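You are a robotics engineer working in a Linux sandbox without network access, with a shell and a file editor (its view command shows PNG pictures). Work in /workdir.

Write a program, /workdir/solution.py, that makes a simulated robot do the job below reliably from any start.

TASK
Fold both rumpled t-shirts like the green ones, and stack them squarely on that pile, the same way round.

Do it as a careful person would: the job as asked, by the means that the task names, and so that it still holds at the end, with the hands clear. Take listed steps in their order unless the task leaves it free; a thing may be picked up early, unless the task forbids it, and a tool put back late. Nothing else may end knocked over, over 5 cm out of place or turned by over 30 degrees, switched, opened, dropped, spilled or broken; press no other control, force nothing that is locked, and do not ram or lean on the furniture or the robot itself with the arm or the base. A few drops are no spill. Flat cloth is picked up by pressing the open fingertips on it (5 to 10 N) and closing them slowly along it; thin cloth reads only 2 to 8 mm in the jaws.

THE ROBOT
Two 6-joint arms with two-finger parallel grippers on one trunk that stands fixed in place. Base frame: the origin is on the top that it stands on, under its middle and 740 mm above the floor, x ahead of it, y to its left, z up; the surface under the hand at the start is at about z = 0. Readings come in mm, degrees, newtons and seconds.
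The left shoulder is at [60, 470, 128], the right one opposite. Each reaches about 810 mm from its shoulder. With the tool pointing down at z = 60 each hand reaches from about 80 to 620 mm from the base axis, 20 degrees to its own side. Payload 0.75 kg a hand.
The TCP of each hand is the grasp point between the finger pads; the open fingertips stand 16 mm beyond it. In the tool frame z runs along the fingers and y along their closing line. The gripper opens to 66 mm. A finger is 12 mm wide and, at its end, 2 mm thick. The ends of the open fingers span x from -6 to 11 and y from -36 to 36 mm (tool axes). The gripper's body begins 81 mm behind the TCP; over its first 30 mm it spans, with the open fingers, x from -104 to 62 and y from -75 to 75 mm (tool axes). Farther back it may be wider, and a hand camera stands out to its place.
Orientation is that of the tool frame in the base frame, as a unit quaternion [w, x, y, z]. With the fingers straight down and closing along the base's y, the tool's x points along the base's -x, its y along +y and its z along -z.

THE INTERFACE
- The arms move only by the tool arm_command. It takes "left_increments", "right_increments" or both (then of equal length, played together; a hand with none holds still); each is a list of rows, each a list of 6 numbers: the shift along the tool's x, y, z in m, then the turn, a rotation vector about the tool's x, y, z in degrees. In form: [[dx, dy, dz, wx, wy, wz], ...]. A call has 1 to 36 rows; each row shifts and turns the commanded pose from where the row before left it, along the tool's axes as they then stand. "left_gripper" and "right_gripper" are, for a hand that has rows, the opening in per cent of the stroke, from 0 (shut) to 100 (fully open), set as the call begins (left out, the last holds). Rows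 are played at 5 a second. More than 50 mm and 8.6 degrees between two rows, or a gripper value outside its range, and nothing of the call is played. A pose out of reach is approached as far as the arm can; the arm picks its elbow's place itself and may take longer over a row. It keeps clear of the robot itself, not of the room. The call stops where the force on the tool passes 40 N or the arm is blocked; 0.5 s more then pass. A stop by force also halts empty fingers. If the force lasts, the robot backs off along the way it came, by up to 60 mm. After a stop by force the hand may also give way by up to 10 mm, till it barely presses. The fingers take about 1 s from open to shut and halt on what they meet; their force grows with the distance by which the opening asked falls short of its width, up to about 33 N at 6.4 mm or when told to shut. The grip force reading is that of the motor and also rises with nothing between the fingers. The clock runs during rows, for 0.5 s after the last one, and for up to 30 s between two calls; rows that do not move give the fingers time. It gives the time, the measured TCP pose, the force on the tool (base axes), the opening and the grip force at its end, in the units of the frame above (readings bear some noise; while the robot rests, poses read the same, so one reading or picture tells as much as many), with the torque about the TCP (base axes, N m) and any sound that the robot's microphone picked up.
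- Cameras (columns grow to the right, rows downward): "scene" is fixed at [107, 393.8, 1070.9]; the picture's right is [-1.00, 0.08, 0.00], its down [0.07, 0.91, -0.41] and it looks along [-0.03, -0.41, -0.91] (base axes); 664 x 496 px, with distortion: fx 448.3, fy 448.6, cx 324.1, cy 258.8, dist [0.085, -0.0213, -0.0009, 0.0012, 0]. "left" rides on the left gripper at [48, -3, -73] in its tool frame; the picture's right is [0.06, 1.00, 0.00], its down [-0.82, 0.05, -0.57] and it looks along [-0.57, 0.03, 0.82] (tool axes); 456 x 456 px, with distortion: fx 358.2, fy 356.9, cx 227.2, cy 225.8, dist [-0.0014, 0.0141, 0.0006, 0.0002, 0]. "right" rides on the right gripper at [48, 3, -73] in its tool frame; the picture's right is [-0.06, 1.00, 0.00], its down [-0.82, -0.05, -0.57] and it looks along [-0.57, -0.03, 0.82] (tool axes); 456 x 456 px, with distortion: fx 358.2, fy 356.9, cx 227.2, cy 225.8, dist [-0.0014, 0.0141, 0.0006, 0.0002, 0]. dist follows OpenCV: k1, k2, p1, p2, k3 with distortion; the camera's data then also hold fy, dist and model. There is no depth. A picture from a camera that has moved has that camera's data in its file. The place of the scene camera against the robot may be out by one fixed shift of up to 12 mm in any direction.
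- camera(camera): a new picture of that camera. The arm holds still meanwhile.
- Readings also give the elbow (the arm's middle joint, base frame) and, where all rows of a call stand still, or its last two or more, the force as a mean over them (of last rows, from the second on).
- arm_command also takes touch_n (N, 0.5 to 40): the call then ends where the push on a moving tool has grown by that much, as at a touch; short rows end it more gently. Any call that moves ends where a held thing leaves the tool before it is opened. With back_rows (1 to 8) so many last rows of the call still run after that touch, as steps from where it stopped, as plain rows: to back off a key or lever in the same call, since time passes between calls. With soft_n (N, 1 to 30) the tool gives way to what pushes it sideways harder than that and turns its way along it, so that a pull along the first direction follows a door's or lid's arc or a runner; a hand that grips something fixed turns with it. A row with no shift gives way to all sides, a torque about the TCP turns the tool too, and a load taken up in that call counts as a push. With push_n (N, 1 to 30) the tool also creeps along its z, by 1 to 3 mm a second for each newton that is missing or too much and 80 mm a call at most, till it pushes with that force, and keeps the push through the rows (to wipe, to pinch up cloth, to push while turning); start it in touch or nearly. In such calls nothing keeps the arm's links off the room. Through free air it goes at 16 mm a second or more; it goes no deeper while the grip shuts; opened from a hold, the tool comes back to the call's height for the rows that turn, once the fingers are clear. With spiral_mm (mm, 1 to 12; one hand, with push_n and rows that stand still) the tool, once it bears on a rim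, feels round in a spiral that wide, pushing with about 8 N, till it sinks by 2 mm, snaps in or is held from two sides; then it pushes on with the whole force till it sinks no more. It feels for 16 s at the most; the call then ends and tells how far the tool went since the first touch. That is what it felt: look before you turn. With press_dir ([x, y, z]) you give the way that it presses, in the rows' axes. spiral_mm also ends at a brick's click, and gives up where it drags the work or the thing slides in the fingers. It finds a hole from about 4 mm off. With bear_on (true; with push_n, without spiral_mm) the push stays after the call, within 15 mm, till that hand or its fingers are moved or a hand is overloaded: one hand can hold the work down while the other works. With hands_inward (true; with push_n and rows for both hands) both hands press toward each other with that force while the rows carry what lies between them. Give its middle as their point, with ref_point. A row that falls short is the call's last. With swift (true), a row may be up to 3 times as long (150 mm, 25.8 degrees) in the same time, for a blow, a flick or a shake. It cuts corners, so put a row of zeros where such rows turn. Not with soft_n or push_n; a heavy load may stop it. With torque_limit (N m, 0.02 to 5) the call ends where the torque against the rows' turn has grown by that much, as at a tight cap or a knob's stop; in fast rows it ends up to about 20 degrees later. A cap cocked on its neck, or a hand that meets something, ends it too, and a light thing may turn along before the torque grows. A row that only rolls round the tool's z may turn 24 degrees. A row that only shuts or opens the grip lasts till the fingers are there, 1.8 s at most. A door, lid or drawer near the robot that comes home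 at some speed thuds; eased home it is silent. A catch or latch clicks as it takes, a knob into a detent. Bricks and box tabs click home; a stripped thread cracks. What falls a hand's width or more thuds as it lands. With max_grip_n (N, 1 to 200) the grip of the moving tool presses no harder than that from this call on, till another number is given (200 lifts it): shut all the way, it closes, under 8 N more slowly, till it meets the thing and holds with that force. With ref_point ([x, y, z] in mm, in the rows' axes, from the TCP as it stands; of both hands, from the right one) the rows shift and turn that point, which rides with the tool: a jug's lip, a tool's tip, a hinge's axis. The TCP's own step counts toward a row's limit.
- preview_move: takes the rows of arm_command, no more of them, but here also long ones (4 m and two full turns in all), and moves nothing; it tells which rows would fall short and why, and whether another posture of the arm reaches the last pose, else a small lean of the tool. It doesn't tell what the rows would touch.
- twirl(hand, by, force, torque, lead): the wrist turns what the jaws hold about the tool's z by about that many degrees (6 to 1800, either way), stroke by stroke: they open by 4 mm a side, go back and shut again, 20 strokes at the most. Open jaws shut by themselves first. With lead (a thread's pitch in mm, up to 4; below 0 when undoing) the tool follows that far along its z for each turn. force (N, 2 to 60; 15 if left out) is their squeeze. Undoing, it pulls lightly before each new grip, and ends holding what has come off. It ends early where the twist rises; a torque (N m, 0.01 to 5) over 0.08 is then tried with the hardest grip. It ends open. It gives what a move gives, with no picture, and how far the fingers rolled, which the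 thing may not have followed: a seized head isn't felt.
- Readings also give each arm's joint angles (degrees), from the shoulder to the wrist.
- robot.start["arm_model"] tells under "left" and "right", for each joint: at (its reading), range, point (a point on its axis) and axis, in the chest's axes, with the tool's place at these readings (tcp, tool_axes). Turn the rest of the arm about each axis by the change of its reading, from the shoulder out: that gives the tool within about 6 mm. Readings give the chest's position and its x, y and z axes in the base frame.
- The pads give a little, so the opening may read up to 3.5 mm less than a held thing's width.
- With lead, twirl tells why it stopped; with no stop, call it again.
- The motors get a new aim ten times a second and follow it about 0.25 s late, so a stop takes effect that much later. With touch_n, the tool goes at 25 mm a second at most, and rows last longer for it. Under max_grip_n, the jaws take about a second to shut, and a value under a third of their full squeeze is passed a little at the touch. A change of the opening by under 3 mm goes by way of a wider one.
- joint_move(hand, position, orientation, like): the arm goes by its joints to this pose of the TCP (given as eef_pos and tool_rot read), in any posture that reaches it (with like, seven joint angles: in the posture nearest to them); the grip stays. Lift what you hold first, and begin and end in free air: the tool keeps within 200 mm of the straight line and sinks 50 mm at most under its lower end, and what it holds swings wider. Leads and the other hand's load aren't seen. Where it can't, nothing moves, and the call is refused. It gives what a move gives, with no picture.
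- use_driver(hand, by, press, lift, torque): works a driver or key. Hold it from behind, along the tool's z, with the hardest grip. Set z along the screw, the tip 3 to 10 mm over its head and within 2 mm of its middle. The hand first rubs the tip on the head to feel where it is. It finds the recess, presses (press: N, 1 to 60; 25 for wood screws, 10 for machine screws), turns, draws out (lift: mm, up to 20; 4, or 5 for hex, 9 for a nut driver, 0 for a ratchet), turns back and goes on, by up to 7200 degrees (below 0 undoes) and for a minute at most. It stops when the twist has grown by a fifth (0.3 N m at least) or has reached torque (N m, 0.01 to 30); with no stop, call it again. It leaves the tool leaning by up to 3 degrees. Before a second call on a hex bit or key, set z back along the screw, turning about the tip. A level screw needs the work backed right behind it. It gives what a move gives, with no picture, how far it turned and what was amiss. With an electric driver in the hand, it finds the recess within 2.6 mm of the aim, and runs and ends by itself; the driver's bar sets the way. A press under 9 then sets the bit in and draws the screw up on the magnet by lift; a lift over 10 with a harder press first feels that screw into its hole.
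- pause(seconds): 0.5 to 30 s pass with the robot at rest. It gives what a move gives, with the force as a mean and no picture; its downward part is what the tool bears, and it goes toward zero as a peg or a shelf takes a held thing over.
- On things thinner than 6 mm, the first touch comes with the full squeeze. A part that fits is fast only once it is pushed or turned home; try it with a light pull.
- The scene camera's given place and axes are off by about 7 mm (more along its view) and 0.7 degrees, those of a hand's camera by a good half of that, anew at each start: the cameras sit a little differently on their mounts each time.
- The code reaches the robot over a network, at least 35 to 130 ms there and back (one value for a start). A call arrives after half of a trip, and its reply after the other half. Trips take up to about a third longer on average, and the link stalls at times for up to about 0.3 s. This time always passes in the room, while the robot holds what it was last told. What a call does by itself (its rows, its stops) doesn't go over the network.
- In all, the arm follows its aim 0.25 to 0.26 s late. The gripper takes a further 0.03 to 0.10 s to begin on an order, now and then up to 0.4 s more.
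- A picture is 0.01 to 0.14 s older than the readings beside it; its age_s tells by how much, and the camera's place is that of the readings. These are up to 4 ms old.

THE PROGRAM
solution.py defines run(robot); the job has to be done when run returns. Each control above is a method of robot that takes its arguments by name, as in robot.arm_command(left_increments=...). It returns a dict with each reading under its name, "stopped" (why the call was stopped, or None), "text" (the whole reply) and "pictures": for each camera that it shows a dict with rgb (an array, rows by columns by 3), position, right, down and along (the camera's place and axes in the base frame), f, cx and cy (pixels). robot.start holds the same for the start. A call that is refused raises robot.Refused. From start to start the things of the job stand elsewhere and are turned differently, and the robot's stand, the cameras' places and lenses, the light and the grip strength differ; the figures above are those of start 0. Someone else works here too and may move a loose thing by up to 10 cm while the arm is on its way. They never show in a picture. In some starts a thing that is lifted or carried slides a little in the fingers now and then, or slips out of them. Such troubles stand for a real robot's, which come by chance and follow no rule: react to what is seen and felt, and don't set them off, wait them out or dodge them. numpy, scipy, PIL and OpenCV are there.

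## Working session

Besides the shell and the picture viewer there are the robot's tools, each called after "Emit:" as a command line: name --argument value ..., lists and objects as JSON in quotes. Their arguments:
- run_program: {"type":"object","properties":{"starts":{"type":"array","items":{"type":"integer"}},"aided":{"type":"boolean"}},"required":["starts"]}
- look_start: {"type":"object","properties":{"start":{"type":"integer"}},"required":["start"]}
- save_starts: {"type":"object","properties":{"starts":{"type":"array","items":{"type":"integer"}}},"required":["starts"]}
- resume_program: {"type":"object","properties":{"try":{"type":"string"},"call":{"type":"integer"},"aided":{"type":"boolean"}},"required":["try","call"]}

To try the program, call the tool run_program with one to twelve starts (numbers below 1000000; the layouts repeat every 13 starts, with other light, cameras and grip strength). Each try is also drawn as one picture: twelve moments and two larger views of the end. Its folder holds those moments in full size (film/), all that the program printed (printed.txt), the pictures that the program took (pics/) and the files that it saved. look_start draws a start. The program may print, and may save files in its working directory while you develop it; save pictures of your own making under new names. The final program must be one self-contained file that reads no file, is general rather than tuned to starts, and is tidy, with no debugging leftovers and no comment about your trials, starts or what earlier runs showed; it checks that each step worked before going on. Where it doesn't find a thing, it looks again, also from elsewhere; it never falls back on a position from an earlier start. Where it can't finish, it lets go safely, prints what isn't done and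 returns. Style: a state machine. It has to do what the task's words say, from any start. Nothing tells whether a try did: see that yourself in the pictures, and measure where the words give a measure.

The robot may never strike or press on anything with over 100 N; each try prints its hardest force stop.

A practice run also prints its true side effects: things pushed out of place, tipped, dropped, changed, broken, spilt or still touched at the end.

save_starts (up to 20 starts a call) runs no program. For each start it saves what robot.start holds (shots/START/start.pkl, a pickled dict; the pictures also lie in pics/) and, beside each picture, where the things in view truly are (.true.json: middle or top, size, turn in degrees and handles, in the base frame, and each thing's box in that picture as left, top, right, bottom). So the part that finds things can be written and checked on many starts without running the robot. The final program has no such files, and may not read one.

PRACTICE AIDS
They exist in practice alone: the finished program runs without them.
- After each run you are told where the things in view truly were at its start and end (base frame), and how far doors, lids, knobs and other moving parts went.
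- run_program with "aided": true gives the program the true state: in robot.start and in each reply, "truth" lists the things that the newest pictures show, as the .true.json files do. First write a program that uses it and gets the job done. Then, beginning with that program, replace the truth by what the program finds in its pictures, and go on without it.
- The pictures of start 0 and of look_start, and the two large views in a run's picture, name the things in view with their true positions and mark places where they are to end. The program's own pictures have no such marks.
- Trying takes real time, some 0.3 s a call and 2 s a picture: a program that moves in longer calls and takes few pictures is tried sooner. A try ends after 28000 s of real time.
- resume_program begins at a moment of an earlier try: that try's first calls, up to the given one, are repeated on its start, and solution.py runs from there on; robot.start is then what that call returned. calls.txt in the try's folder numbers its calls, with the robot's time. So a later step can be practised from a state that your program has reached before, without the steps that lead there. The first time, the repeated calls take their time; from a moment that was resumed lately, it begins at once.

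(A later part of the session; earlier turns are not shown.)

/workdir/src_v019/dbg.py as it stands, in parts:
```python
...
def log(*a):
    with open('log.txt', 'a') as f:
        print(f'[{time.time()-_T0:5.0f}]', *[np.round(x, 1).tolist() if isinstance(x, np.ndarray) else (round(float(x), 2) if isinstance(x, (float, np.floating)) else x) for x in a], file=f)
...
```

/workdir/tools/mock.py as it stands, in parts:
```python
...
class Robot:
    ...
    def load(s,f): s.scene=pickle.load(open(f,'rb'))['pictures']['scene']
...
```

```bash
cd /workdir; python3 - <<'E'
import pickle,glob
for s in (58,51):
    f=sorted(glob.glob(f'runs/019_start{s}/rec/*scene.pkl'))[-1]
    d=pickle.load(open(f,'rb'))
    for t in d['truth']:
        if 'shirt' in t['name']: print(t)
    print(d['pictures']['scene']['position'])
for s in range(36,60):
    f=sorted(glob.glob(f'runs/01[69]_start{s}/rec/000*.pkl'))[-1]
    d=pickle.load(open(f,'rb'));print(s,d['pictures']['scene']['position'])
E
cat src/c_vision.py | sed -n 150,268p
```

```text
{'name': 'yellow t-shirt', 'centre': [376.0, 279.0, 82.0], 'corners': [[437.0, 377.0, 63.0], [279.0, 387.0, 77.0], [283.0, 215.0, 68.0], [443.0, 195.0, 104.0]], 'top_z': 124.0, 'own_corners': [[371.0, 263.0, 71.0], [347.0, 235.0, 65.0], [299.0, 350.0, 65.0], [420.0, 247.0, 84.0]], 'lies_open': 0.28, 'neck': [280.0, 279.0, 49.0]}
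{'name': 'blue t-shirt', 'centre': [358.0, 284.0, 52.0], 'corners': [[438.0, 192.0, 41.0], [438.0, 389.0, 53.0], [259.0, 357.0, 63.0], [263.0, 204.0, 56.0]], 'top_z': 71.0, 'own_corners': [[296.0, 237.0, 50.0], [281.0, 356.0, 47.0], [348.0, 266.0, 51.0], [362.0, 222.0, 51.0]], 'lies_open': 0.31, 'neck': [261.0, 279.0, 42.0]}
{'name': 'folded green t-shirt', 'centre': [348.0, 295.0, 30.0], 'size': [180.0, 199.0, 20.0], 'yaw': 91.0, 'tilt': 0, 'foot_top_z': [20.0, 41.0]}
{'name': 'folded green t-shirt', 'centre': [342.0, 289.0, 10.0], 'size': [180.0, 199.0, 20.0], 'yaw': 88.0, 'tilt': 0, 'foot_top_z': [-2.0, 22.0]}
[  29.1  331.4 1097.1]
{'name': 'yellow t-shirt', 'centre': [358.0, 318.0, 83.0], 'corners': [[441.0, 239.0, 76.0], [435.0, 399.0, 75.0], [255.0, 384.0, 85.0], [266.0, 247.0, 74.0]], 'top_z': 111.0, 'own_corners': [[287.0, 283.0, 67.0], [287.0, 347.0, 78.0], [352.0, 403.0, 80.0], [388.0, 268.0, 85.0]], 'lies_open': 0.26, 'neck': [267.0, 311.0, 51.0]}
{'name': 'blue t-shirt', 'centre': [348.0, 304.0, 54.0], 'corners': [[436.0, 225.0, 52.0], [415.0, 395.0, 63.0], [246.0, 370.0, 58.0], [273.0, 220.0, 59.0]], 'top_z': 74.0, 'own_corners': [[269.0, 260.0, 48.0], [269.0, 333.0, 48.0], [367.0, 362.0, 55.0], [339.0, 315.0, 52.0]], 'lies_open': 0.27, 'neck': [254.0, 302.0, 42.0]}
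{'name': 'folded green t-shirt', 'centre': [349.0, 295.0, 30.0], 'size': [180.0, 199.0, 20.0], 'yaw': 92.0, 'tilt': 0, 'foot_top_z': [20.0, 41.0]}
{'name': 'folded green t-shirt', 'centre': [342.0, 289.0, 10.0], 'size': [180.0, 199.0, 20.0], 'yaw': 89.0, 'tilt': 0, 'foot_top_z': [-2.0, 22.0]}
[ 115.  -143.  1154.7]
36 [-117.3   25.2 1130.7]
37 [  20.9   46.1 1127.1]
38 [ 171.3  157.8 1148.7]
39 [ -10.4   30.1 1135.9]
40 [ 205.8  404.7 1057. ]
41 [ 212.1   19.3 1132.4]
42 [  58.6  120.7 1168.2]
43 [-104.9  259.9 1075.8]
44 [ 159.3  292.6 1106.7]
45 [ -82.3   49.2 1128.8]
46 [ -66.  141. 1108.]
47 [ 201.1  110.4 1129.6]
48 [ -73.6  290.3 1104.7]
49 [  41.   -23.4 1137.5]
50 [  52.   216.5 1117.3]
51 [ 115.  -143.  1154.7]
52 [   6.6 -124.9 1138.7]
53 [ -35.4   -8.7 1118.6]
54 [ -26.    40.9 1125. ]
55 [  88.7   94.9 1172.8]
56 [-110.2  293.5 1065.9]
57 [-114.3   13.4 1112.5]
58 [  29.1  331.4 1097.1]
59 [   9.   192.8 1113.6]
        def patch(name):
            return np.where(where, ndimage.shift(getattr(other, name), -shift / CELL, order=0), getattr(self, name))
        return Sight(patch("cloth"), patch("printed"), patch("free"))


def mount_error(arms, hand, picture):
    """Where the hand's camera truly sits against its given place (tool axes), from the open fingertips that it sees."""
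    view, axes = View(picture), arms.axes(hand)
    half = arms.opening(hand) / 2 + 0.2
    corners = arms.tips(hand) + np.array([[6.0, -half, 0.0], [6.0, half, 0.0]]) @ axes.T
    seen = []
    for (u, v), inward in zip(view.pixels(corners).astype(int) - 45, (1, -1)):
        window = view.light[v:v + 91, u:u + 91]
        dark, bright = np.percentile(window, [5, 70])
        rows, columns = np.nonzero(blobs(window < dark + 0.3 * (bright - dark), 0)[0])
        best = np.argmax(0.6 * inward * columns - rows)
        seen.append([u + columns[best], v + rows[best]])

    def misfit(error):
        return np.r_[(view.pixels(corners - axes @ error) - seen).ravel() / 2.0, error / 3.0]

    return optimize.least_squares(misfit, np.zeros(3)).x


def match(near, far, spot, guess, leeway, radius=40.0):
    """The shift that takes the sight from afar onto the one from near by, round a spot of the near one.

    Also gives the share of that neighbourhood in which the two then agree.
    """
    size, slack = int(2 * radius / CELL), 30
    row, column = (np.asarray(spot) - MAP_CORNER) / CELL
    centre = (np.asarray(spot) - guess - MAP_CORNER) / CELL
    wide = cv2.getRectSubPix(far.signed, (2 * (size + slack) + 1,) * 2, (float(centre[1]), float(centre[0])))
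    steps = CELL * np.moveaxis(np.mgrid[-slack:slack + 1, -slack:slack + 1], 0, -1)
    weight = np.exp(-0.5 * ((CELL * np.mgrid[-size:size + 1, -size:size + 1]) ** 2).sum(0) / radius ** 2)
    results = []
    for turn in (-6.0, -3.0, 0.0, 3.0, 6.0):
        warp = cv2.getRotationMatrix2D((float(column), float(row)), turn, 1.0)
        warp[:, 2] += [size - column, size - row]
        patch = (cv2.warpAffine(near.signed, warp, weight.shape) * weight).astype(np.float32)
        agree = cv2.matchTemplate(wide, patch, cv2.TM_CCORR) / max(np.abs(patch).sum(), 1.0)
        score = agree - 0.01 * (steps ** 2).sum(-1) / leeway ** 2 - 0.0002 * turn ** 2
        best = np.unravel_index(np.argmax(score), score.shape)
        results.append((score[best], guess - steps[best], (1 + agree[best]) / 2))
    return max(results, key=lambda r: r[0])[1:]


class Eyes:
    """Takes pictures, and learns how far each arm's readings lie from the scene camera's map."""

    def __init__(self, robot, arms):
        self.robot, self.arms = robot, arms
        self.mount = {h: mount_error(arms, h, robot.start["pictures"][h]) for h in HANDS}
        self.offsets = []
        scene = View(robot.start["pictures"]["scene"])
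        self.scene_camera = scene.position
        self.off_scene = morph(scene.mapped(np.ones_like(scene.light), 0.0) < 0.5, cv2.MORPH_DILATE, 10)

    def view(self, camera):
        picture = self.robot.camera(camera=camera)["pictures"][camera]
        return View(picture, self.arms.axes(camera) @ self.mount[camera] if camera in HANDS else 0.0)

    def offset(self, hand, xy):
        """What to add to a place on the map to get this arm there, and how unsure that is."""
        def likeness(a, b):
            near = np.exp(-0.5 * norm(a[1] - b[1]) ** 2 / 500.0 ** 2)
            return near * (15.0 ** 2 + (a[0] == b[0]) * 10.0 ** 2)

        query = (hand, np.asarray(xy[:2], float))
        if not self.offsets:
            return np.zeros(2), np.sqrt(likeness(query, query))
        among = np.array([[likeness(a, b) for b in self.offsets] for a in self.offsets])
        toward = np.array([likeness(query, a) for a in self.offsets])
        weights = np.linalg.solve(among + np.diag([a[3] ** 2 for a in self.offsets]), toward)
        return weights @ [a[2] for a in self.offsets], np.sqrt(likeness(query, query) - weights @ toward)

    def for_arm(self, hand, xy):
        return np.asarray(xy[:2], float) + self.offset(hand, xy)[0]

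    def for_map(self, hand, xy):
        return np.asarray(xy[:2], float) - self.offset(hand, xy)[0]

    def on_map(self, xy):
        """Where a place that is given from the robot's base lies on the map."""
        return np.mean([self.for_map(h, xy) for h in HANDS], axis=0)

    def learn(self, hand, xy, offset, doubt):
        self.offsets.append((hand, np.array(xy[:2], float), np.array(offset, float), doubt))


def find_colours(view):
    """The colours of the rumpled shirts: large, strongly coloured patches that are not the green pile."""
    strong = (np.linalg.norm(view.chroma, axis=2) > 0.3) & (view.light > 0.4)
    strong &= ~view.coloured(PILE_HUE, 0.1) & ~view.coloured(PRINT_HUE, 0.1, 15.0)
    chroma = view.mapped(view.chroma, 20.0)
    patches = blobs(morph(view.mapped(strong, 20.0) > 0.5, cv2.MORPH_OPEN, 8), 3000)
    colours = []
    for patch in patches:
        colour = np.median(chroma[patch], axis=0)
        if all(abs(wrap(heading(colour) - heading(c))) > 25 for c in colours):
            colours.append(colour)
    return colours


def corners_of(sight, size=30.0):
    """Tips of the outline that point into free table: (place, inward direction, share of cloth round it)."""
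    if not sight.cloth.any():
        return []
    kernel = disc(size).astype(np.float32) / disc(size).sum()
    line = outline(sight.cloth)
    share = 1 - read_map(cv2.filter2D(sight.free.astype(np.float32), -1, kernel), line)
    share = ndimage.gaussian_filter1d(share, 1.5, mode="wrap")
    points = MAP_XY[sight.cloth]
    found = []
    for k in np.nonzero((share == ndimage.minimum_filter1d(share, 21, mode="wrap")) & (share < 0.45))[0]:
        round_it = points[np.linalg.norm(points - line[k], axis=1) < 1.3 * size]
        found.append((line[k], unit(round_it.mean(axis=0) - line[k]), float(share[k])))
    return found
```

```bash
cd /workdir; cat > tools/wid.py <<'E'
import pickle,glob,re,sys,numpy as np
for run in sys.argv[1:]:
 for d in sorted(glob.glob(f'/workdir/runs/{run}_*')):
    pics=[];out=[]
    cam=pickle.load(open(d+'/rec/000_start.pkl','rb'))['pictures']['scene']['position']
    for l in open(d+'/log.txt'):
        m=re.search(r'#(\d+) pic (\w+)',l)
        if m: pics.append((int(m[1]),m[2]))
        v=[float(x) for x in re.findall(r'-?\d+\.?\d*',l[8:])]
        if '] pile [' in l: pw=v[4]
        if '] other side' in l:
            c=pw/2+2;c2=c+np.clip(c-np.mean(v),-6,12) if run>='019' else c
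            out=[d[-11:],f'cam {cam[0]:4.0f},{cam[1]:4.0f} c1 {np.mean(v):.0f} plan {np.mean(v)+c2:.0f}']
        if '] strip' in l:
            out.append(f'strip {v[4]:.0f}')
            n,c=pics[-1];t=pickle.load(open(f'{d}/rec/{n:03d}_{c}.pkl','rb')).get('truth',[])
            t=[x for x in t if 'corners' in x and abs(x['centre'][1])<200]
            if t:
                x=t[0];a=np.radians(v[2]);R=np.array([[np.cos(a),np.sin(a)],[-np.sin(a),np.cos(a)]]);o=np.array(x['centre'][:2])
                q=(np.array(x['corners'])[:,:2]-o)@R.T;q=q[np.argsort(q[:,0])];oc=(np.array(x['own_corners'])[:,:2]-o)@R.T
                out.append(f'(hemw {abs(q[0,1]-q[1,1]):.0f} shw {abs(q[2,1]-q[3,1]):.0f} own {oc[:,1].round().astype(int).tolist()})')
        if '] packet' in l: print(*out,f'packet {v[4]:.0f}');out=[]
E
python3 tools/wid.py 016 019
```

```text
016_start36 cam -117,  25 c1 87 plan 175 strip 171 (hemw 171 shw 158 own [-30, 44, -15, -8]) strip 170 (hemw 172 shw 159 own [-32, 41, -22, -6]) packet 181
016_start36 cam -117,  25 c1 82 plan 170 strip 166 (hemw 159 shw 155 own [-31, 26, -17, 54]) strip 162 (hemw 155 shw 158 own [-29, 22, -21, 54]) packet 166
016_start37 cam   21,  46 c1 87 plan 176 strip 179 (hemw 167 shw 178 own [-38, 49, -21, 20]) strip 178 (hemw 177 shw 178 own [-40, 44, -21, 18]) packet 179
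packet 173
016_start38 cam  171, 158 c1 84 plan 170 strip 168 (hemw 150 shw 154 own [-44, 34, -38, -3]) strip 167 (hemw 152 shw 148 own [-46, 33, -38, -3]) packet 172
016_start39 cam  -10,  30 c1 84 plan 172 strip 178 (hemw 179 shw 148 own [-42, 44, 28, 36]) strip 177 (hemw 180 shw 149 own [-46, 45, 27, 36]) packet 190
016_start40 cam  206, 405 c1 79 plan 167 strip 157 (hemw 157 shw 127 own [-33, 32, -42, -3]) strip 157 (hemw 155 shw 129 own [-31, 31, -43, -3]) strip 158 (hemw 157 shw 126 own [-31, 32, -43, -3]) packet 166
016_start40 cam  206, 405 c1 75 plan 163 strip 168 (hemw 158 shw 147 own [-32, 35, 36, -33]) strip 168 (hemw 159 shw 150 own [-29, 33, 36, -36]) packet 180
016_start41 cam  212,  19 c1 82 plan 170 strip 168 (hemw 143 shw 154 own [-17, 39, -4, 33]) strip 165 (hemw 157 shw 154 own [-20, 38, -4, 31]) packet 172
016_start41 cam  212,  19 c1 84 plan 172 strip 175 (hemw 157 shw 172 own [-14, 30, -30, 20]) strip 172 (hemw 159 shw 172 own [-18, 30, -30, 21]) packet 173
016_start42 cam   59, 121 c1 93 plan 182 strip 181 (hemw 173 shw 179 own [41, -36, -10, -10]) strip 179 (hemw 173 shw 177 own [42, -39, -8, -10]) packet 180
016_start42 cam   59, 121 c1 93 plan 181 strip 180 (hemw 163 shw 164 own [33, -31, -40, 4]) strip 176 (hemw 172 shw 155 own [34, -36, -38, -5]) packet 181
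016_start43 cam -105, 260 c1 93 plan 182 strip 180 (hemw 184 shw 158 own [-44, 54, -7, -55]) strip 177 (hemw 184 shw 159 own [-44, 51, -4, -56]) packet 191
016_start44 cam  159, 293 c1 81 plan 167 strip 166 (hemw 181 shw 113 own [-42, 48, 38, -1]) strip 164 (hemw 182 shw 114 own [-45, 43, 41, 0]) packet 177
016_start44 cam  159, 293 c1 90 plan 176 strip 177 (hemw 179 shw 146 own [-44, 48, -33, -68]) strip 177 (hemw 178 shw 149 own [-41, 51, -35, -70]) strip 178 (hemw 179 shw 149 own [-41, 51, -36, -70]) packet 187
016_start45 cam  -82,  49 c1 87 plan 175 strip 183 (hemw 172 shw 150 own [-47, 79, -19, -13]) strip 179 (hemw 174 shw 149 own [-49, 78, -21, -12]) packet 185
016_start46 cam  -66, 141 c1 95 plan 183 strip 178 (hemw 155 shw 163 own [-43, 45, -19, -46]) strip 176 (hemw 167 shw 162 own [-43, 44, -19, -45]) packet 188
016_start47 cam  201, 110 c1 82 plan 169 strip 163 (hemw 150 shw 168 own [-31, 13, -39, 34]) strip 162 (hemw 153 shw 169 own [-27, 14, -39, 35]) packet 168
019_start49 cam   41, -23 c1 88 plan 176 strip 184 (hemw 165 shw 159 own [-39, 45, 21, 0]) strip 181 (hemw 167 shw 161 own [-41, 48, 18, 0]) packet 198
019_start49 cam   41, -23 c1 96 plan 178 strip 173 (hemw 153 shw 171 own [-20, 30, -41, -15]) strip 168 (hemw 157 shw 170 own [-22, 21, -42, -14]) packet 172
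019_start51 cam  115,-143 c1 85 plan 172 strip 163 (hemw 162 shw 130 own [-43, 34, -34, -26]) strip 161 (hemw 162 shw 120 own [-48, 33, -33, -25]) packet 170
019_start51 cam  115,-143 c1 83 plan 172 strip 160 (hemw 173 shw 150 own [-34, 46, -43, -13]) strip 159 (hemw 172 shw 151 own [-36, 41, -43, -13]) packet 170
019_start52 cam    7,-125 c1 90 plan 176 strip 180 (hemw 172 shw 178 own [-45, 35, -19, -19]) strip 178 (hemw 179 shw 177 own [-46, 38, -22, -17]) packet 181
019_start52 cam    7,-125 c1 85 plan 176 strip 180 (hemw 179 shw 160 own [-41, 43, 5, -7]) strip 178 (hemw 179 shw 159 own [-43, 44, 3, -6]) packet 188
019_start53 cam  -35,  -9 c1 79 plan 175 strip 171 (hemw 150 shw 168 own [-31, 74, -26, -1]) strip 169 (hemw 149 shw 167 own [-32, 66, -26, -1]) packet 177
019_start53 cam  -35,  -9 c1 87 plan 175 strip 172 (hemw 159 shw 166 own [-28, 32, -29, -17]) strip 170 (hemw 158 shw 166 own [-26, 29, -29, -16]) strip 170 (hemw 160 shw 164 own [-27, 30, -30, -16]) packet 175
019_start55 cam   89,  95 c1 84 plan 177 strip 176 (hemw 167 shw 162 own [-43, 32, 84, -64]) strip 175 (hemw 173 shw 164 own [-40, 35, 85, -65]) packet 176
019_start55 cam   89,  95 c1 84 plan 177 strip 177 (hemw 158 shw 127 own [-51, 53, -14, -7]) strip 175 (hemw 154 shw 127 own [-59, 49, -13, -6]) packet 194
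019_start57 cam -114,  13 c1 86 plan 172 strip 164 (hemw 154 shw 153 own [-12, 37, -35, -3]) strip 162 (hemw 155 shw 152 own [-14, 34, -36, -3]) packet 173
019_start58 cam   29, 331 c1 83 plan 176 strip 186 (hemw 190 shw 166 own [-47, 71, -4, -48]) strip 186 (hemw 190 shw 168 own [-47, 69, -4, -48]) packet 195
019_start58 cam   29, 331 c1 79 plan 176 strip 183 (hemw 160 shw 181 own [-21, 34, 16, 30]) strip 184 (hemw 151 shw 182 own [-26, 34, 18, 31]) packet 193
019_start59 cam    9, 193 c1 90 plan 176 strip 181 (hemw 160 shw 185 own [-56, 40, -9, 36]) strip 178 (hemw 160 shw 187 own [-44, 33, -11, 35]) packet 186
```

```bash
cd /workdir; for d in runs/019_start{49,51,52,53,55,57,58,59}; do echo $d; grep -E "\] (pile|aim|stacked)" $d/log.txt | cut -c9-150; done; cat tools/st.py; cat src/b_arms.py
```

```text
runs/019_start49
pile [353.2, 301.9] 178.33 [187.9, 172.1] top 36.66 off [-3.4, -7.6] near [370.5, 302.9] map [381.6, 313.0] [-17.3, -1.6]
pile again [-2.8, 1.6] [188.5, 172.3]
aim left [-3.4, -7.6] [-5.4, -11.6] 1.0 [268.6, 394.8, 75.7, -1.3, 0.9, -0.1]
aim right [-3.4, -7.6] [-5.4, -25.6] 0.99 [265.0, 205.4, 61.2, -1.2, 41.1, -1.2]
stacked [1.3, 3.7] 0.76 [181.3, 204.7] 15.38 0.96 [[-4.4, 14.7], [2.6, 23.8]] is not the size of the green ones
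pile again [-2.7, 1.4] [188.3, 172.4]
aim left [-5.4, -11.6] [-5.4, -11.6] 1.0 [274.8, 395.0, 71.0, -1.4, 1.0, 0.2]
aim right [-5.4, -25.6] [-3.4, -25.6] 0.99 [269.0, 195.7, 59.2, -0.7, 36.7, -1.4]
stacked [11.8, -2.3] -0.42 [177.5, 181.6] 12.9 0.98 [[-16.6, 7.4], [11.1, 3.9]] None
runs/019_start51
pile [348.0, 312.9] -177.63 [185.5, 167.5] top 36.66 off [5.5, -21.0] near [366.4, 313.5] map [363.6, 303.3] [-18.4, 0.2]
pile again [-0.8, 1.2] [186.0, 167.4]
aim left [5.5, -21.0] [5.5, -23.0] 1.0 [262.9, 399.9, 76.4, 2.6, 1.0, 0.4]
aim right [5.5, -21.0] [3.5, -33.0] 0.99 [274.3, 217.5, 56.9, 2.8, 43.7, -1.3]
stacked [7.1, -4.1] 3.29 [177.5, 178.5] 13.15 0.97 [[-10.4, 11.9], [10.1, 4.5]] None
pile again [0.4, -0.1] [177.2, 178.3]
aim left [5.5, -23.0] [9.5, -17.0] 0.99 [256.2, 396.9, 103.5, 4.4, 0.4, 0.4]
aim right [3.5, -33.0] [9.5, -15.0] 1.0 [269.7, 204.3, 85.5, 4.7, 41.7, -1.2]
stacked [-0.7, -16.5] 2.62 [181.7, 165.1] 16.15 0.96 [[-1.1, 19.4], [7.1, -17.2]] None
runs/019_start52
pile [346.1, 290.1] -176.99 [188.1, 172.3] top 37.86 off [1.9, 9.3] near [364.0, 294.8] map [372.2, 293.6] [-18.2, -3.7]
pile again [-0.7, 2.1] [187.5, 172.4]
aim left [1.9, 9.3] [5.9, 5.3] 1.0 [256.0, 380.4, 77.0, 3.1, 0.5, 0.4]
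aim right [1.9, 9.3] [-0.1, 11.3] 0.99 [270.2, 191.1, 58.7, 3.7, 36.0, -1.5]
stacked [7.5, 11.1] -0.17 [189.9, 185.8] 13.41 0.98 [[-6.1, -4.0], [11.9, 19.1]] None
pile again [-0.4, 0.4] [189.6, 185.6]
aim left [5.9, 5.3] [9.9, 7.3] 0.99 [263.7, 366.0, 105.2, 3.2, -3.5, 0.0]
aim right [-0.1, 11.3] [3.9, 17.3] 0.99 [267.0, 186.1, 91.4, 3.5, 37.5, -1.2]
stacked [2.9, 11.2] -0.81 [180.0, 191.0] 11.9 0.96 [[-5.8, -1.0], [4.5, 21.5]] None
runs/019_start53
pile [349.3, 304.3] 178.87 [186.1, 171.1] top 35.96 off [3.8, -5.4] near [367.6, 305.4] map [370.3, 284.6] [-18.2, -1.4]
pile again [-1.5, 0.8] [186.1, 170.9]
aim left [3.8, -5.4] [1.8, -11.4] 0.99 [270.6, 397.7, 77.9, -0.7, 0.7, 0.1]
aim right [3.8, -5.4] [-0.2, -17.4] 0.99 [271.1, 209.4, 59.2, -1.0, 41.4, -1.4]
stacked [-0.1, -0.4] 5.03 [181.1, 180.5] 12.28 0.97 [[-0.4, 10.6], [0.5, 10.1]] None
pile again [0.3, -0.3] [181.1, 180.3]
aim left [1.8, -11.4] [3.8, -5.4] 0.99 [264.9, 392.2, 102.2, 1.7, 0.5, 0.6]
aim right [-0.2, -17.4] [7.8, -5.4] 0.98 [263.7, 198.7, 88.7, 1.7, 39.2, -1.2]
stacked [-13.9, -8.6] 15.83 [183.1, 175.0] 10.47 0.95 [[22.2, 21.6], [1.2, -8.1]] None
runs/019_start55
pile [347.7, 296.5] 179.45 [189.1, 172.9] top 35.56 off [6.4, 6.3] near [366.5, 299.1] map [369.4, 303.3] [-18.8, -2.7]
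pile again [-1.1, 1.5] [189.2, 173.4]
aim left [6.4, 6.3] [6.4, -1.7] 1.0 [267.5, 388.6, 73.1, -0.1, 1.0, 0.2]
aim right [6.4, 6.3] [14.4, -9.7] 0.99 [266.6, 201.7, 55.6, -0.4, 38.4, -1.1]
stacked [8.4, 7.5] -4.51 [185.5, 175.9] 12.7 0.97 [[-6.3, -4.7], [9.1, 13.4]] None
pile again [0.3, -0.6] [185.4, 176.0]
aim left [6.4, -1.7] [6.4, 0.3] 0.99 [265.9, 382.3, 98.8, -2.4, 0.5, 0.2]
aim right [14.4, -9.7] [14.4, -5.7] 0.99 [265.5, 189.1, 83.7, -2.2, 36.2, -1.2]
stacked [9.9, 2.7] -6.2 [177.8, 198.5] 16.37 0.97 [[-10.2, 14.6], [8.4, 18.1]] None
runs/019_start57
pile [356.8, 308.3] 178.78 [187.3, 167.9] top 36.76 off [-9.4, -21.5] near [373.1, 307.3] map [376.1, 288.9] [-16.2, 0.6]
pile again [-2.6, 1.2] [186.9, 167.7]
aim left [-9.4, -21.5] [-17.4, -21.5] 1.0 [270.6, 397.9, 74.5, -0.9, 0.9, 0.4]
aim right [-9.4, -21.5] [-19.4, -31.5] 0.99 [278.2, 214.7, 60.0, -0.6, 43.6, -1.0]
stacked [2.7, -1.5] 3.46 [178.0, 178.1] 8.07 0.98 [[-7.5, 9.7], [1.9, 7.1]] None
runs/019_start58
pile [352.8, 291.2] -176.6 [188.8, 171.8] top 36.36 off [-4.1, 1.1] near [369.9, 295.0] map [347.5, 295.2] [-17.3, -2.8]
pile again [-1.2, 1.1] [187.7, 172.7]
aim left [-4.1, 1.1] [-0.1, 3.1] 1.0 [266.3, 375.3, 74.4, 3.7, 0.6, 0.3]
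aim right [-4.1, 1.1] [-8.1, 3.1] 0.99 [276.2, 191.3, 59.3, 3.7, 36.5, -1.2]
stacked [-1.6, 6.0] 1.2 [185.6, 198.7] 10.0 0.97 [[1.0, 9.9], [0.1, 20.8]] None
pile again [-0.4, 0.6] [186.3, 198.3]
aim left [-0.1, 3.1] [3.9, 7.1] 0.99 [265.4, 373.8, 102.8, 4.4, 0.4, 0.5]
aim right [-8.1, 3.1] [1.9, 11.1] 0.98 [274.3, 190.1, 83.7, 4.4, 37.8, -1.4]
stacked [-12.2, 7.6] -3.63 [185.6, 187.8] 13.8 0.94 [[13.7, 5.3], [-10.0, 22.8]] None
runs/019_start59
pile [351.7, 287.2] -177.95 [187.9, 172.5] top 36.86 off [-3.2, 6.7] near [368.3, 291.8] map [372.3, 315.5] [-16.7, -4.0]
pile again [-1.5, 1.0] [188.5, 172.6]
aim left [-3.2, 6.7] [0.8, 8.7] 1.0 [269.4, 378.2, 76.4, 2.4, 0.7, 0.3]
aim right [-3.2, 6.7] [-7.2, 14.7] 0.99 [278.6, 190.4, 64.2, 2.2, 36.3, -1.8]
stacked [-11.3, 7.3] -0.26 [193.6, 191.3] 15.89 0.96 [[17.8, 4.0], [-2.4, 21.8]] None
# load a dumped state offline
import sys,os,gzip,pickle,glob,numpy as np
def load_state(run,st,n,src='/workdir/solution.py'):
    os.makedirs('/tmp/x_start0',exist_ok=True);os.chdir('/tmp/x_start0')
    G={};exec(compile(open(src).read(),src,'exec'),G)
    class R: last={};n=0
    job,state=G['restore'](R(),glob.glob(f'/workdir/runs/{run}_start{st}/rec/state_{n:03d}.gz')[0]);return G,job,state

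# ---------------------------------------------------------------- the arms
# A pose is [x, y, z, yaw, lean, sway] in mm and degrees, and x, y, z is the
# point between the fingertips. Upright, the fingers point down, the hand camera
# looks toward the heading yaw, and the jaws close across that heading. Lean
# tips the fingers away from the arm's shoulder, sway tips them to its left.

UPPER_ARM, FOREARM, HAND_LENGTH, FULL_REACH = 306.0, 300.0, 216.0, 800.0
FINGERTIPS = np.array([2.0, 0.0, 16.0])
STROKE, MARGIN = 66.0, 16.0
HAND_BALLS = np.array([[0, 0, -15, 22], [0, 0, -55, 35], [0, 55, -112, 26], [0, -55, -112, 26], [-82, 0, -115, 28],
                       [-45, 0, -115, 35], [45, 0, -100, 30], [0, 0, -125, 50], [0, 0, -175, 45]], float)


def pose(xy, z, yaw, lean=0.0, sway=0.0):
    return np.array([xy[0], xy[1], z, yaw, lean, sway], float)


def tipping(lean, sway, bearing):
    x, y = turned([lean, sway], bearing)
    return Rotation.from_rotvec([y, -x, 0.0], degrees=True).as_matrix()


class Arms:
    """Keeps the commanded poses and turns way points into rows."""

    def __init__(self, robot):
        self.robot = robot
        self.reading = robot.start
        chest = np.array(robot.start["chest position"])
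        self.shoulder = {h: chest + robot.start["arm_model"][h]["point"][1] for h in HANDS}
        self.aim = {h: self.measured(h) for h in HANDS}
        self.sent = dict(self.aim)
        self.jaws = {h: STROKE for h in HANDS}
        self.obstacle = None

    def axes(self, hand):
        w, x, y, z = self.reading[hand + "_tool_rot"]
        return Rotation.from_quat([x, y, z, w]).as_matrix()

    def tips(self, hand):
        return self.reading[hand + "_eef_pos"] + self.axes(hand) @ FINGERTIPS

    def opening(self, hand):
        return self.reading[hand + "_opening"]

    def push(self, hand):
        return self.reading[hand + "_contact_force"][2]

    def bearing(self, hand, xy):
        return heading(np.asarray(xy[:2]) - self.shoulder[hand][:2])

    def radius(self, hand, xy):
        return norm(np.asarray(xy[:2]) - self.shoulder[hand][:2])

    def tool_axes(self, hand, p):
        spin = Rotation.from_euler("z", p[3], degrees=True).as_matrix()
        return tipping(p[4], p[5], self.bearing(hand, p)) @ spin @ np.diag([-1.0, 1.0, -1.0])

    def measured(self, hand):
        tips, axes = self.tips(hand), self.axes(hand)
        bearing = self.bearing(hand, tips)
        lean, sway = turned(unit(axes[:2, 2]), -bearing) * np.degrees(np.arccos(np.clip(-axes[2, 2], -1, 1)))
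        yaw = heading(-(tipping(lean, sway, bearing).T @ axes)[:, 0])
        by_joints = bearing + SIDE[hand] * self.reading[hand + "_joint angles"][6]
        return pose(tips, tips[2], by_joints + wrap(yaw - by_joints), lean, sway)

    def lag(self, hand):
        """How far the soft joints have left the hand short of its commanded pose."""
        most = np.array([22.0, 22.0, 42.0, 5.0, 5.0, 5.0])
        return np.clip(self.sent[hand] - self.measured(hand), -most, most)

    def resync(self, hand):
        """Stops and presses shift the robot's commanded pose; at rest in free air it lies just above the reading."""
        self.sent[hand] = self.measured(hand) + [0, 0, 5, 0, 0, 0]

    def links(self, hand, p, leans):
        """For the pose with each of these leans: the fingers' direction, and the wrist and elbow from the shoulder."""
        tilt = np.radians(turned(np.c_[leans, np.full(len(leans), p[5])], self.bearing(hand, p)))
        angle = np.linalg.norm(tilt, axis=1)
        fingers = np.c_[tilt * np.sinc(angle / np.pi)[:, None], -np.cos(angle)]
        wrist = p[:3] - HAND_LENGTH * fingers - self.shoulder[hand]
        span = np.linalg.norm(wrist, axis=1)
        radius = np.linalg.norm(wrist[:, :2], axis=1)
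        bend = np.arccos(np.clip((UPPER_ARM ** 2 + span ** 2 - FOREARM ** 2) / (2 * UPPER_ARM * span), -1, 1))
        pitch = np.arctan2(radius, wrist[:, 2]) - bend
        return fingers, wrist, UPPER_ARM * np.c_[wrist[:, :2] * (np.sin(pitch) / radius)[:, None], np.cos(pitch)]

    def strain(self, hand, p, leans):
        """How far (mm or degrees) the pose, with each of these leans, is beyond what the arm does with ease."""
        fingers, wrist, elbow = self.links(hand, p, leans)
        out = wrist[:, :2] / np.linalg.norm(wrist[:, :2], axis=1)[:, None]
        wrist_bend = np.degrees(np.arccos(np.clip(((wrist - elbow) * fingers).sum(1) / FOREARM, -1, 1)))
        # The back of the upper arm stays over the table, since walls may stand beyond it.
        behind = np.maximum(25 - 0.96 * (elbow[:, :2] * out).sum(1) + 0.19 * elbow[:, 2], 0)
        beside = behind * np.abs(out[:, 1]) + 55 * np.abs(out[:, 0])
        ahead = wrist[:, :2] @ towards(self.bearing(hand, p))
        span = np.linalg.norm(wrist, axis=1)
        # A straight wrist cannot steer the hand, so the fingers always point lower than the forearm.
        droop = np.degrees(np.arcsin(np.clip((wrist - elbow)[:, 2] / FOREARM, -1, 1)) - np.arcsin(fingers[:, 2]))
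        return np.max([span - 580, 150 - ahead, wrist_bend - 118, 5 * (13 - droop), behind - 200, beside - 105, 0 * span], axis=0)

    def forearm_roll(self, hand, p):
        fingers, wrist, elbow = (v[0] for v in self.links(hand, p, [p[4]]))
        left = np.r_[across(unit(wrist[:2])), 0.0]
        return abs(heading([fingers @ np.cross(left, unit(wrist - elbow)), fingers @ left]))

    def balls(self, hand, p):
        """The arm in this pose as a row of balls: x, y, z and radius."""
        _, wrist, elbow = (v[0] for v in self.links(hand, p, [p[4]]))
        arm = self.shoulder[hand] + np.vstack([np.linspace(wrist, elbow, 7), np.linspace(elbow, np.zeros(3), 7)])
        return np.vstack([np.c_[p[:3] + HAND_BALLS[:, :3] @ self.tool_axes(hand, p).T, HAND_BALLS[:, 3]],
                          np.c_[arm, np.full(len(arm), 42.0)]])

    def clearance(self, poses):
        """The least gap between the arms in these poses, and between them and the trunk."""
        balls = [self.balls(hand, p) for hand, p in poses.items()]
        gaps = [np.min(np.linalg.norm(b[:, :2], axis=1) - b[:, 3] - np.where(b[:, 2] < 50, 52, 22)) for b in balls]
        if len(balls) == 2:
            a, b = balls
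            gaps.append(np.min(np.linalg.norm(a[:, None, :3] - b[:, :3], axis=2) - a[:, None, 3] - b[:, 3]) - 12)
        return min(gaps)

    def crowding(self, hand, p):
        """How deep the hand in this pose would be in the obstacle."""
        balls = self.balls(hand, p)
        return max(0.0, np.max(balls[:, 3] - self.obstacle.distance(balls[:, :3]))) if self.obstacle else 0.0

    def nearest_hand(self, xy):
        return min(HANDS, key=lambda h: self.radius(h, xy))

    def tipped(self, hand, xy, z, yaw, tilt):
        """The pose in which the fingers are tipped toward the direction of tilt, by as many degrees as it is long."""
        return pose(xy, z, yaw, *turned(tilt, -self.bearing(hand, xy)))

    def tilt(self, hand):
        return turned(self.aim[hand][4:], self.bearing(hand, self.aim[hand]))

    def postures(self, hand, xy, level, closing, care, slant, twists=(-100, 100)):
        """Poses at this place, best first, each with what speaks against it.

        The jaws should close along the heading closing; care tells how much that matters.
        The line from one fingertip to the other rises toward that heading by slant degrees.
        """
        bearing = self.bearing(hand, xy)
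        found = []
        for twist in [0.0, *(wrap(closing + 90 - bearing) + np.arange(-360, 361, 15))]:
            awry = wrap(bearing + twist + 90 - closing, 180.0)
            for pitch in range(-40, 61, 10) if twists[0] <= twist <= twists[1] else ():
                tilt = pitch * towards(bearing + twist) + slant * towards(closing + awry)
                p = self.tipped(hand, xy, level + 22.0, bearing + twist, tilt)
                if self.strain(hand, p, [p[4]])[0] == 0 and (abs(p[5]) < 1 or self.forearm_roll(hand, p) < 50):
                    crowding = self.crowding(hand, p - [0, 0, 15, 0, 0, 0])
                    found.append((care * awry ** 2 + pitch ** 2 + 0.05 * twist ** 2 + 8 * crowding ** 2, p))
        return sorted((f for f in found if self.clearance({hand: f[1]}) > MARGIN), key=lambda f: f[0])

    def best_postures(self, options):
        """Of each hand's postures, those that go best together, with their cost; None if none do."""
        for choice in sorted(itertools.product(*options.values()), key=lambda c: sum(f[0] for f in c))[:3000]:
            poses = {hand: f[1] for hand, f in zip(options, choice)}
            raised = {hand: p + [0, 0, 100, 0, 0, 0] for hand, p in poses.items()}
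            if self.clearance({**self.sent, **poses}) > MARGIN and self.clearance({**self.sent, **raised}) > 0:
                return poses, sum(f[0] for f in choice)
        return None, np.inf

    def within_reach(self, hand, p):
        """The pose, with its lean changed as little as it takes for the arm to get there."""
        out = p[:3] - self.shoulder[hand]
        p = p - np.r_[unit(out[:2]) * max(0.0, norm(out) - FULL_REACH), 0, 0, 0, 0]
        leans = p[4] + np.arange(-120.0, 120.5, 0.5)
        leans = leans[(leans > -50) & (leans < 115)]
        best = np.argmin(self.strain(hand, p, leans) * 100 + np.abs(leans - p[4]))
        return np.r_[p[:4], leans[best], p[5]]

    def can_follow(self, ways):
        """Whether the hands can go through these way points without meeting anything or twisting too far."""
        for points in zip(*(np.concatenate([np.linspace(a, b, 5) for a, b in zip(w, w[1:])]) for w in ways.values())):
            poses = {h: self.within_reach(h, p) for h, p in zip(ways, points)}
            if self.clearance(poses) < -8 or any(abs(p[3] - self.bearing(h, p)) > 160 for h, p in poses.items()):
                return False
        return True

    def between(self, hand, a, b, share, swing):
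        p = a + (b - a) * share
        if swing:
            radius = self.radius(hand, a) * (1 - share) + self.radius(hand, b) * share
            bearing = self.bearing(hand, a) * (1 - share) + self.bearing(hand, b) * share
            p[:2] = self.shoulder[hand][:2] + radius * towards(bearing)
        return self.within_reach(hand, p)

    def plan(self, ways, speed, swing):
        """Poses, one a row, that take the hands through their way points in step."""
        rows = {h: [] for h in ways}
        start = dict(self.aim)
        shares = np.linspace(0, 1, 13)
        for ends in zip(*ways.values()):
            ends = dict(zip(ways, ends))
            cost = np.full(len(shares) - 1, 1e-6)
            for h in ways:
                steps = np.diff([self.between(h, start[h], ends[h], s, swing) for s in shares], axis=0)
                cost = np.max([cost, np.linalg.norm(steps[:, :3], axis=1) / (speed / 5),
                               np.linalg.norm(steps[:, 3:], axis=1) / max(7.5, speed / 32)], axis=0)
            total = np.r_[0, np.cumsum(cost)]
            count = max(1, int(np.ceil(total[-1] - 0.02)))
            for share in np.interp(np.linspace(0, total[-1], count + 1)[1:], total, shares):
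                for h in ways:
                    rows[h].append(self.between(h, start[h], ends[h], share, swing))
            start.update(ends)
        return rows

    def increments(self, rows, most_shift, most_turn):
        """Rows for arm_command; a step that is too long for one row is split."""
        out = {h: [] for h in rows}
        last = dict(self.sent)
        for poses in zip(*rows.values()):
            steps = {}
            for h, p in zip(rows, poses):
                old, new = self.tool_axes(h, last[h]), self.tool_axes(h, p)
                steps[h] = (old, p[:3] - last[h][:3] - (new - old) @ FINGERTIPS,
                            Rotation.from_matrix(old.T @ new).as_rotvec(degrees=True))
                last[h] = p
            parts = 1 + int(max(max(norm(s) / most_shift, norm(t) / most_turn) for _, s, t in steps.values()))
            for h, (axes, shift, turn) in steps.items():
                for _ in range(parts):
                    out[h].append(np.r_[axes.T @ shift / 1000 / parts, turn / parts].tolist())
                    axes = axes @ Rotation.from_rotvec(turn / parts, degrees=True).as_matrix()
        return out

    def move(self, ways, speed=230.0, swing=False, jaws=None, wait=0, **options):
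        """Takes each hand through its way point or list of them; jaws gives openings in mm.

        Tells whether a touch that was asked for ended the move, and raises Blocked if anything else did.
        """
        ways = {h: np.atleast_2d(w).astype(float) for h, w in ways.items()}
        poses = self.plan(ways, speed, swing)
        scale = 3 if options.get("swift") else 1
        rows = self.increments(poses, 49.8 * scale, 8.55 * scale)
        before = dict(self.sent)
        for h in ways:
            rows[h] += [[0.0] * 6] * wait
            self.aim[h], self.sent[h] = ways[h][-1], poses[h][-1]
            if jaws and h in jaws:
                self.jaws[h] = jaws[h]
                options[h + "_gripper"] = float(np.clip(100 * jaws[h] / STROKE, 0, 100))
        for first in range(0, len(next(iter(rows.values()))), 36):
            part = {h + "_increments": r[first:first + 36] for h, r in rows.items()}
            self.reading = self.robot.arm_command(**part, **options)
            why = self.reading["stopped"]
            if why and "as was asked" in why:
                for h in ways:
                    self.aim[h] = self.sent[h] = self.nearest_on_way(h, [before[h]] + poses[h])
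                return True
            shortfalls = re.findall(r"(\w+) hand out of reach.*?short by ([\d.]+) mm and ([\d.]+) deg", self.reading["text"])
            if why or any(max(float(mm), float(degrees)) > 20 for _, mm, degrees in shortfalls):
                for h in ways:
                    self.aim[h] = self.sent[h] = self.measured(h)
                raise Blocked(why or "a pose was out of reach")
            for hand, _, _ in shortfalls:
                self.resync(hand)
        return False

    def nearest_on_way(self, hand, way):
        dense = np.concatenate([np.linspace(a, b, 30) for a, b in zip(way, way[1:])])
        return dense[np.argmin(np.linalg.norm(dense[:, :3] - self.tips(hand), axis=1))]

    def stay(self, hands, **options):
        return self.move({h: self.aim[h] for h in hands}, **options)

    def shifted(self, hand, xy=(0.0, 0.0), z=0.0, tilt=(0.0, 0.0)):
        return self.aim[hand] + np.r_[xy[:2], z, 0.0, turned(tilt, -self.bearing(hand, self.aim[hand]))]

    def at_height(self, hand, z):
        return self.shifted(hand, z=z - self.aim[hand][2])
```

```bash
cd /workdir; cat > tools/rel.py <<'E'
import pickle,glob,re,sys,numpy as np
for d in sorted(glob.glob(f'/workdir/runs/{sys.argv[1]}_*')):
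    on=False
    for l in open(d+'/log.txt'):
        if 'STATE' in l:
            if l.split()[-1]=='stack': pics=[];on=True;tr=[];pin=[]
        if not on: continue
        m=re.search(r'#(\d+) pic (\w+)',l)
        if m: pics.append((int(m[1]),m[2]))
        if 'traced' in l: tr.append(l.split('traced')[1].strip().replace("'",''))
        if '] pinched' in l: pin.append(l[8:].split(']')[0][8:]+']')
        if '] stacked' in l:
            on=False;print(d[-7:],l[8:].strip()[:100]);print('   ',pin,tr[-5:-2])
            sc=[p for p in pics if p[1]=='scene']
            for n,c in (sc[-1],pics[-1]):
                r=pickle.load(open(f'{d}/rec/{n:03d}_{c}.pkl','rb'));t=[x for x in r.get('truth',[]) if 'corners' in x and x['centre'][1]>200 and x['centre'][2]>30]
                x=max(t,key=lambda x:x['centre'][2]);q=np.array(x['corners'])[:,:2];q=q[np.argsort(q[:,0])]
                from scipy.spatial.transform import Rotation as Ro
                tips={h:(np.array(r[h+'_eef_pos'])+Ro.from_quat(np.roll(r[h+'_tool_rot'],-1)).apply([2,0,16])).round().astype(int).tolist() for h in('left','right')}
                print('    ',n,np.array(x['centre'],int).tolist(),'near y',sorted(q[:2,1].astype(int).tolist()),'far y',sorted(q[2:,1].astype(int).tolist()),'far x',q[2:,0].astype(int).tolist(),'neck',np.array(x['neck'],int).tolist(),list(tips.values()) if c=='scene' else '')
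E
python3 tools/rel.py 019
```

```text
start49 stacked [1.3, 3.7] 0.76 [181.3, 204.7] 15.38 0.96 [[-4.4, 14.7], [2.6, 23.8]] is not the size of the
    ['left miss [2.5, -1.4]', 'right miss [-2.5, 2.5]'] ['{left: [0, 0, 0, 0, 0, 0], right: [2, 0, -1, 0, -27, 0]}', '{right: [4, 1, 15, -1, 2, 0]}', '{right: [-1, -2, -1, 0, 0, 0]}']
     250 [363, 298, 58] near y [199, 377] far y [181, 387] far x [408, 433] neck [267, 314, 42] [[309, 365, 58], [303, 215, 59]]
     261 [363, 299, 57] near y [200, 383] far y [180, 387] far x [409, 435] neck [265, 323, 42] 
start49 stacked [11.8, -2.3] -0.42 [177.5, 181.6] 12.9 0.98 [[-16.6, 7.4], [11.1, 3.9]] None
    ['left miss [2.6, -0.3]', 'right miss [-3.7, 1.6]'] ['{left: [-1, 0, -1, 0, -1, 0], right: [0, 0, -1, 0, -31, 0]}', '{right: [4, -1, 19, 0, 1, 0]}', '{right: [-2, -1, -3, 0, 0, 0]}']
     539 [349, 296, 59] near y [217, 371] far y [208, 385] far x [420, 424] neck [259, 297, 47] [[313, 351, 59], [312, 230, 59]]
     552 [347, 298, 58] near y [218, 382] far y [209, 385] far x [419, 427] neck [259, 307, 42] 
start51 stacked [7.1, -4.1] 3.29 [177.5, 178.5] 13.15 0.97 [[-10.4, 11.9], [10.1, 4.5]] None
    ['left miss [1.0, 0.2]', 'right miss [-6.4, 2.0]'] ['{left: [0, 0, -1, 0, -1, 0], right: [-1, 0, -12, 0, -36, 0]}', '{right: [4, -3, 17, 0, 1, 0]}', '{right: [-1, -1, -3, 0, 0, 0]}']
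     247 [349, 305, 59] near y [236, 376] far y [224, 396] far x [414, 431] neck [258, 306, 43] [[307, 365, 59], [310, 246, 70]]
     258 [349, 304, 57] near y [221, 374] far y [224, 396] far x [415, 435] neck [258, 304, 42] 
start51 stacked [-0.7, -16.5] 2.62 [181.7, 165.1] 16.15 0.96 [[-1.1, 19.4], [7.1, -17.2]] None
    ['left miss [1.8, 0.8]', 'right miss [-6.1, 2.4]'] ['{left: [1, 1, 0, 0, 0, 0], right: [-1, 1, -7, 0, -44, 0]}', '{right: [4, -3, 1, 0, 2, 0]}', '{right: [-2, 1, -3, 0, 3, 0]}']
     442 [357, 317, 83] near y [245, 380] far y [239, 399] far x [433, 441] neck [263, 310, 53] [[301, 371, 84], [310, 262, 92]]
     453 [358, 318, 83] near y [247, 384] far y [239, 399] far x [435, 441] neck [267, 311, 51] 
start52 stacked [7.5, 11.1] -0.17 [189.9, 185.8] 13.41 0.98 [[-6.1, -4.0], [11.9, 19.1]] None
    ['left miss [-1.1, -1.3]', 'right miss [-2.8, 2.2]'] ['{left: [0, 1, -1, 0, 0, 0], right: [0, 1, -12, 0, -32, 0]}', '{right: [3, -2, 17, 0, 2, 0]}', '{right: [0, -1, -2, 0, 0, 0]}']
     233 [353, 280, 59] near y [207, 348] far y [185, 371] far x [430, 434] neck [255, 273, 42] [[302, 342, 60], [303, 231, 71]]
     246 [352, 279, 56] near y [197, 366] far y [186, 371] far x [432, 436] neck [252, 277, 42] 
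start52 stacked [2.9, 11.2] -0.81 [180.0, 191.0] 11.9 0.96 [[-5.8, -1.0], [4.5, 21.5]] None
    ['left miss [-0.1, -1.6]', 'right miss [-4.7, 2.9]'] ['{left: [-1, 0, 1, 0, 0, 0], right: [0, 0, -1, 0, -28, 0]}', '{right: [1, -1, 17, 0, 2, 0]}', '{right: [0, 1, -2, 0, 0, 0]}']
     437 [355, 280, 80] near y [206, 341] far y [186, 370] far x [424, 436] neck [266, 267, 47] [[304, 343, 85], [305, 227, 87]]
     448 [354, 278, 79] near y [192, 343] far y [185, 369] far x [428, 437] neck [265, 268, 45] 
start53 stacked [-0.1, -0.4] 5.03 [181.1, 180.5] 12.28 0.97 [[-0.4, 10.6], [0.5, 10.1]] None
    ['left miss [0.8, 0.9]', 'right miss [-1.3, 2.4]'] ['{left: [0, 1, 0, 0, -1, 0], right: [0, -1, -4, 0, -31, 0]}', '{right: [3, -1, 17, -1, 2, 0]}', '{right: [-2, 0, -2, 0, 0, 0]}']
     245 [357, 298, 57] near y [219, 357] far y [217, 389] far x [425, 439] neck [270, 278, 53] [[309, 357, 57], [306, 236, 61]]
     256 [358, 299, 57] near y [217, 369] far y [217, 388] far x [429, 439] neck [267, 277, 51] 
start53 stacked [-13.9, -8.6] 15.83 [183.1, 175.0] 10.47 0.95 [[22.2, 21.6], [1.2, -8.1]] None
    ['left miss [1.0, 0.7]', 'right miss [-2.5, 6.4]'] ['{left: [0, 1, 0, 0, 0, 0], right: [0, 1, -13, 0, -39, 0]}', '{right: [5, -3, 18, -1, 2, 0]}', '{right: [-1, -1, -1, 0, 0, 0]}']
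     440 [372, 319, 86] near y [231, 360] far y [246, 414] far x [403, 456] neck [278, 279, 52] [[305, 358, 84], [312, 249, 97]]
     453 [376, 319, 85] near y [228, 360] far y [246, 414] far x [406, 463] neck [281, 284, 51] 
start55 stacked [8.4, 7.5] -4.51 [185.5, 175.9] 12.7 0.97 [[-6.3, -4.7], [9.1, 13.4]] None
    ['left miss [-0.3, -2.7]', 'right miss [-2.4, 0.8]'] ['{left: [1, 0, 0, 0, 0, 0], right: [-1, 1, 0, 0, -29, 0]}', '{right: [5, -2, 17, 0, 2, 0]}', '{right: [-1, 1, 0, 0, 0, 0]}']
     207 [348, 285, 56] near y [217, 357] far y [187, 364] far x [410, 434] neck [257, 280, 42] [[305, 346, 56], [314, 225, 56]]
     220 [346, 284, 56] near y [206, 363] far y [187, 364] far x [412, 435] neck [253, 281, 42] 
start55 stacked [9.9, 2.7] -6.2 [177.8, 198.5] 16.37 0.97 [[-10.2, 14.6], [8.4, 18.1]] None
    ['left miss [0.5, -1.0]', 'right miss [-4.9, 3.2]'] ['{left: [0, 0, -1, 0, -1, 0], right: [0, 1, 0, 0, -25, 0]}', '{right: [5, -2, 13, -1, 1, 0]}', '{right: [0, -1, -1, 0, 0, 0]}']
     535 [344, 289, 81] near y [208, 380] far y [184, 370] far x [396, 431] neck [254, 307, 55] [[307, 354, 85], [308, 213, 83]]
     546 [345, 290, 80] near y [206, 386] far y [184, 371] far x [397, 434] neck [255, 308, 56] 
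start57 stacked [2.7, -1.5] 3.46 [178.0, 178.1] 8.07 0.98 [[-7.5, 9.7], [1.9, 7.1]] None
    ['left miss [1.5, 0.3]', 'right miss [-3.0, 2.6]'] ['{left: [0, 0, 2, -1, 0, 0], right: [0, 1, -5, 0, -32, 0]}', '{right: [3, -1, 14, 0, 1, 0]}', '{right: [-1, -1, -1, 0, 0, 0]}']
     248 [357, 302, 58] near y [219, 372] far y [231, 390] far x [426, 441] neck [272, 290, 54] [[308, 365, 56], [303, 240, 63]]
     259 [357, 301, 56] near y [215, 370] far y [229, 390] far x [428, 441] neck [268, 291, 48] 
start58 stacked [-1.6, 6.0] 1.2 [185.6, 198.7] 10.0 0.97 [[1.0, 9.9], [0.1, 20.8]] None
    ['left miss [-0.1, 0.8]', 'right miss [-2.8, 2.0]'] ['{left: [1, 0, 0, 0, 0, 0], right: [-1, 2, -5, 0, -30, 0]}', '{right: [2, 0, 15, 0, 1, 0]}', '{right: [0, -1, -2, 0, 0, 0]}']
     182 [359, 285, 56] near y [215, 353] far y [192, 388] far x [434, 437] neck [264, 281, 42] [[313, 355, 57], [314, 224, 63]]
     193 [359, 284, 54] near y [207, 355] far y [192, 389] far x [437, 438] neck [262, 279, 42] 
start58 stacked [-12.2, 7.6] -3.63 [185.6, 187.8] 13.8 0.94 [[13.7, 5.3], [-10.0, 22.8]] None
    ['left miss [-1.6, -0.0]', 'right miss [-2.2, 1.5]'] ['{left: [1, 0, 0, 0, 0, 0], right: [-1, 0, -7, 0, -34, 0]}', '{right: [1, -1, 14, 0, 1, 0]}', '{right: [0, -2, -1, 0, 0, 0]}']
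     535 [377, 279, 83] near y [221, 374] far y [194, 377] far x [437, 443] neck [281, 277, 53] [[316, 353, 84], [324, 231, 92]]
     546 [376, 279, 82] near y [215, 387] far y [195, 377] far x [437, 443] neck [280, 279, 49] 
start59 stacked [-11.3, 7.3] -0.26 [193.6, 191.3] 15.89 0.96 [[17.8, 4.0], [-2.4, 21.8]] None
    ['left miss [-1.1, -0.2]', 'right miss [-0.8, 3.0]'] ['{left: [0, 1, 1, 0, 0, 0], right: [0, -1, -9, 0, -34, 0]}', '{right: [4, -3, 14, 0, 1, 0]}', '{right: [1, -1, -3, 0, 0, 0]}']
     533 [381, 277, 59] near y [208, 365] far y [192, 379] far x [437, 446] neck [277, 268, 42] [[313, 348, 57], [309, 238, 67]]
     544 [381, 276, 57] near y [200, 371] far y [192, 379] far x [438, 447] neck [274, 270, 42] 
```

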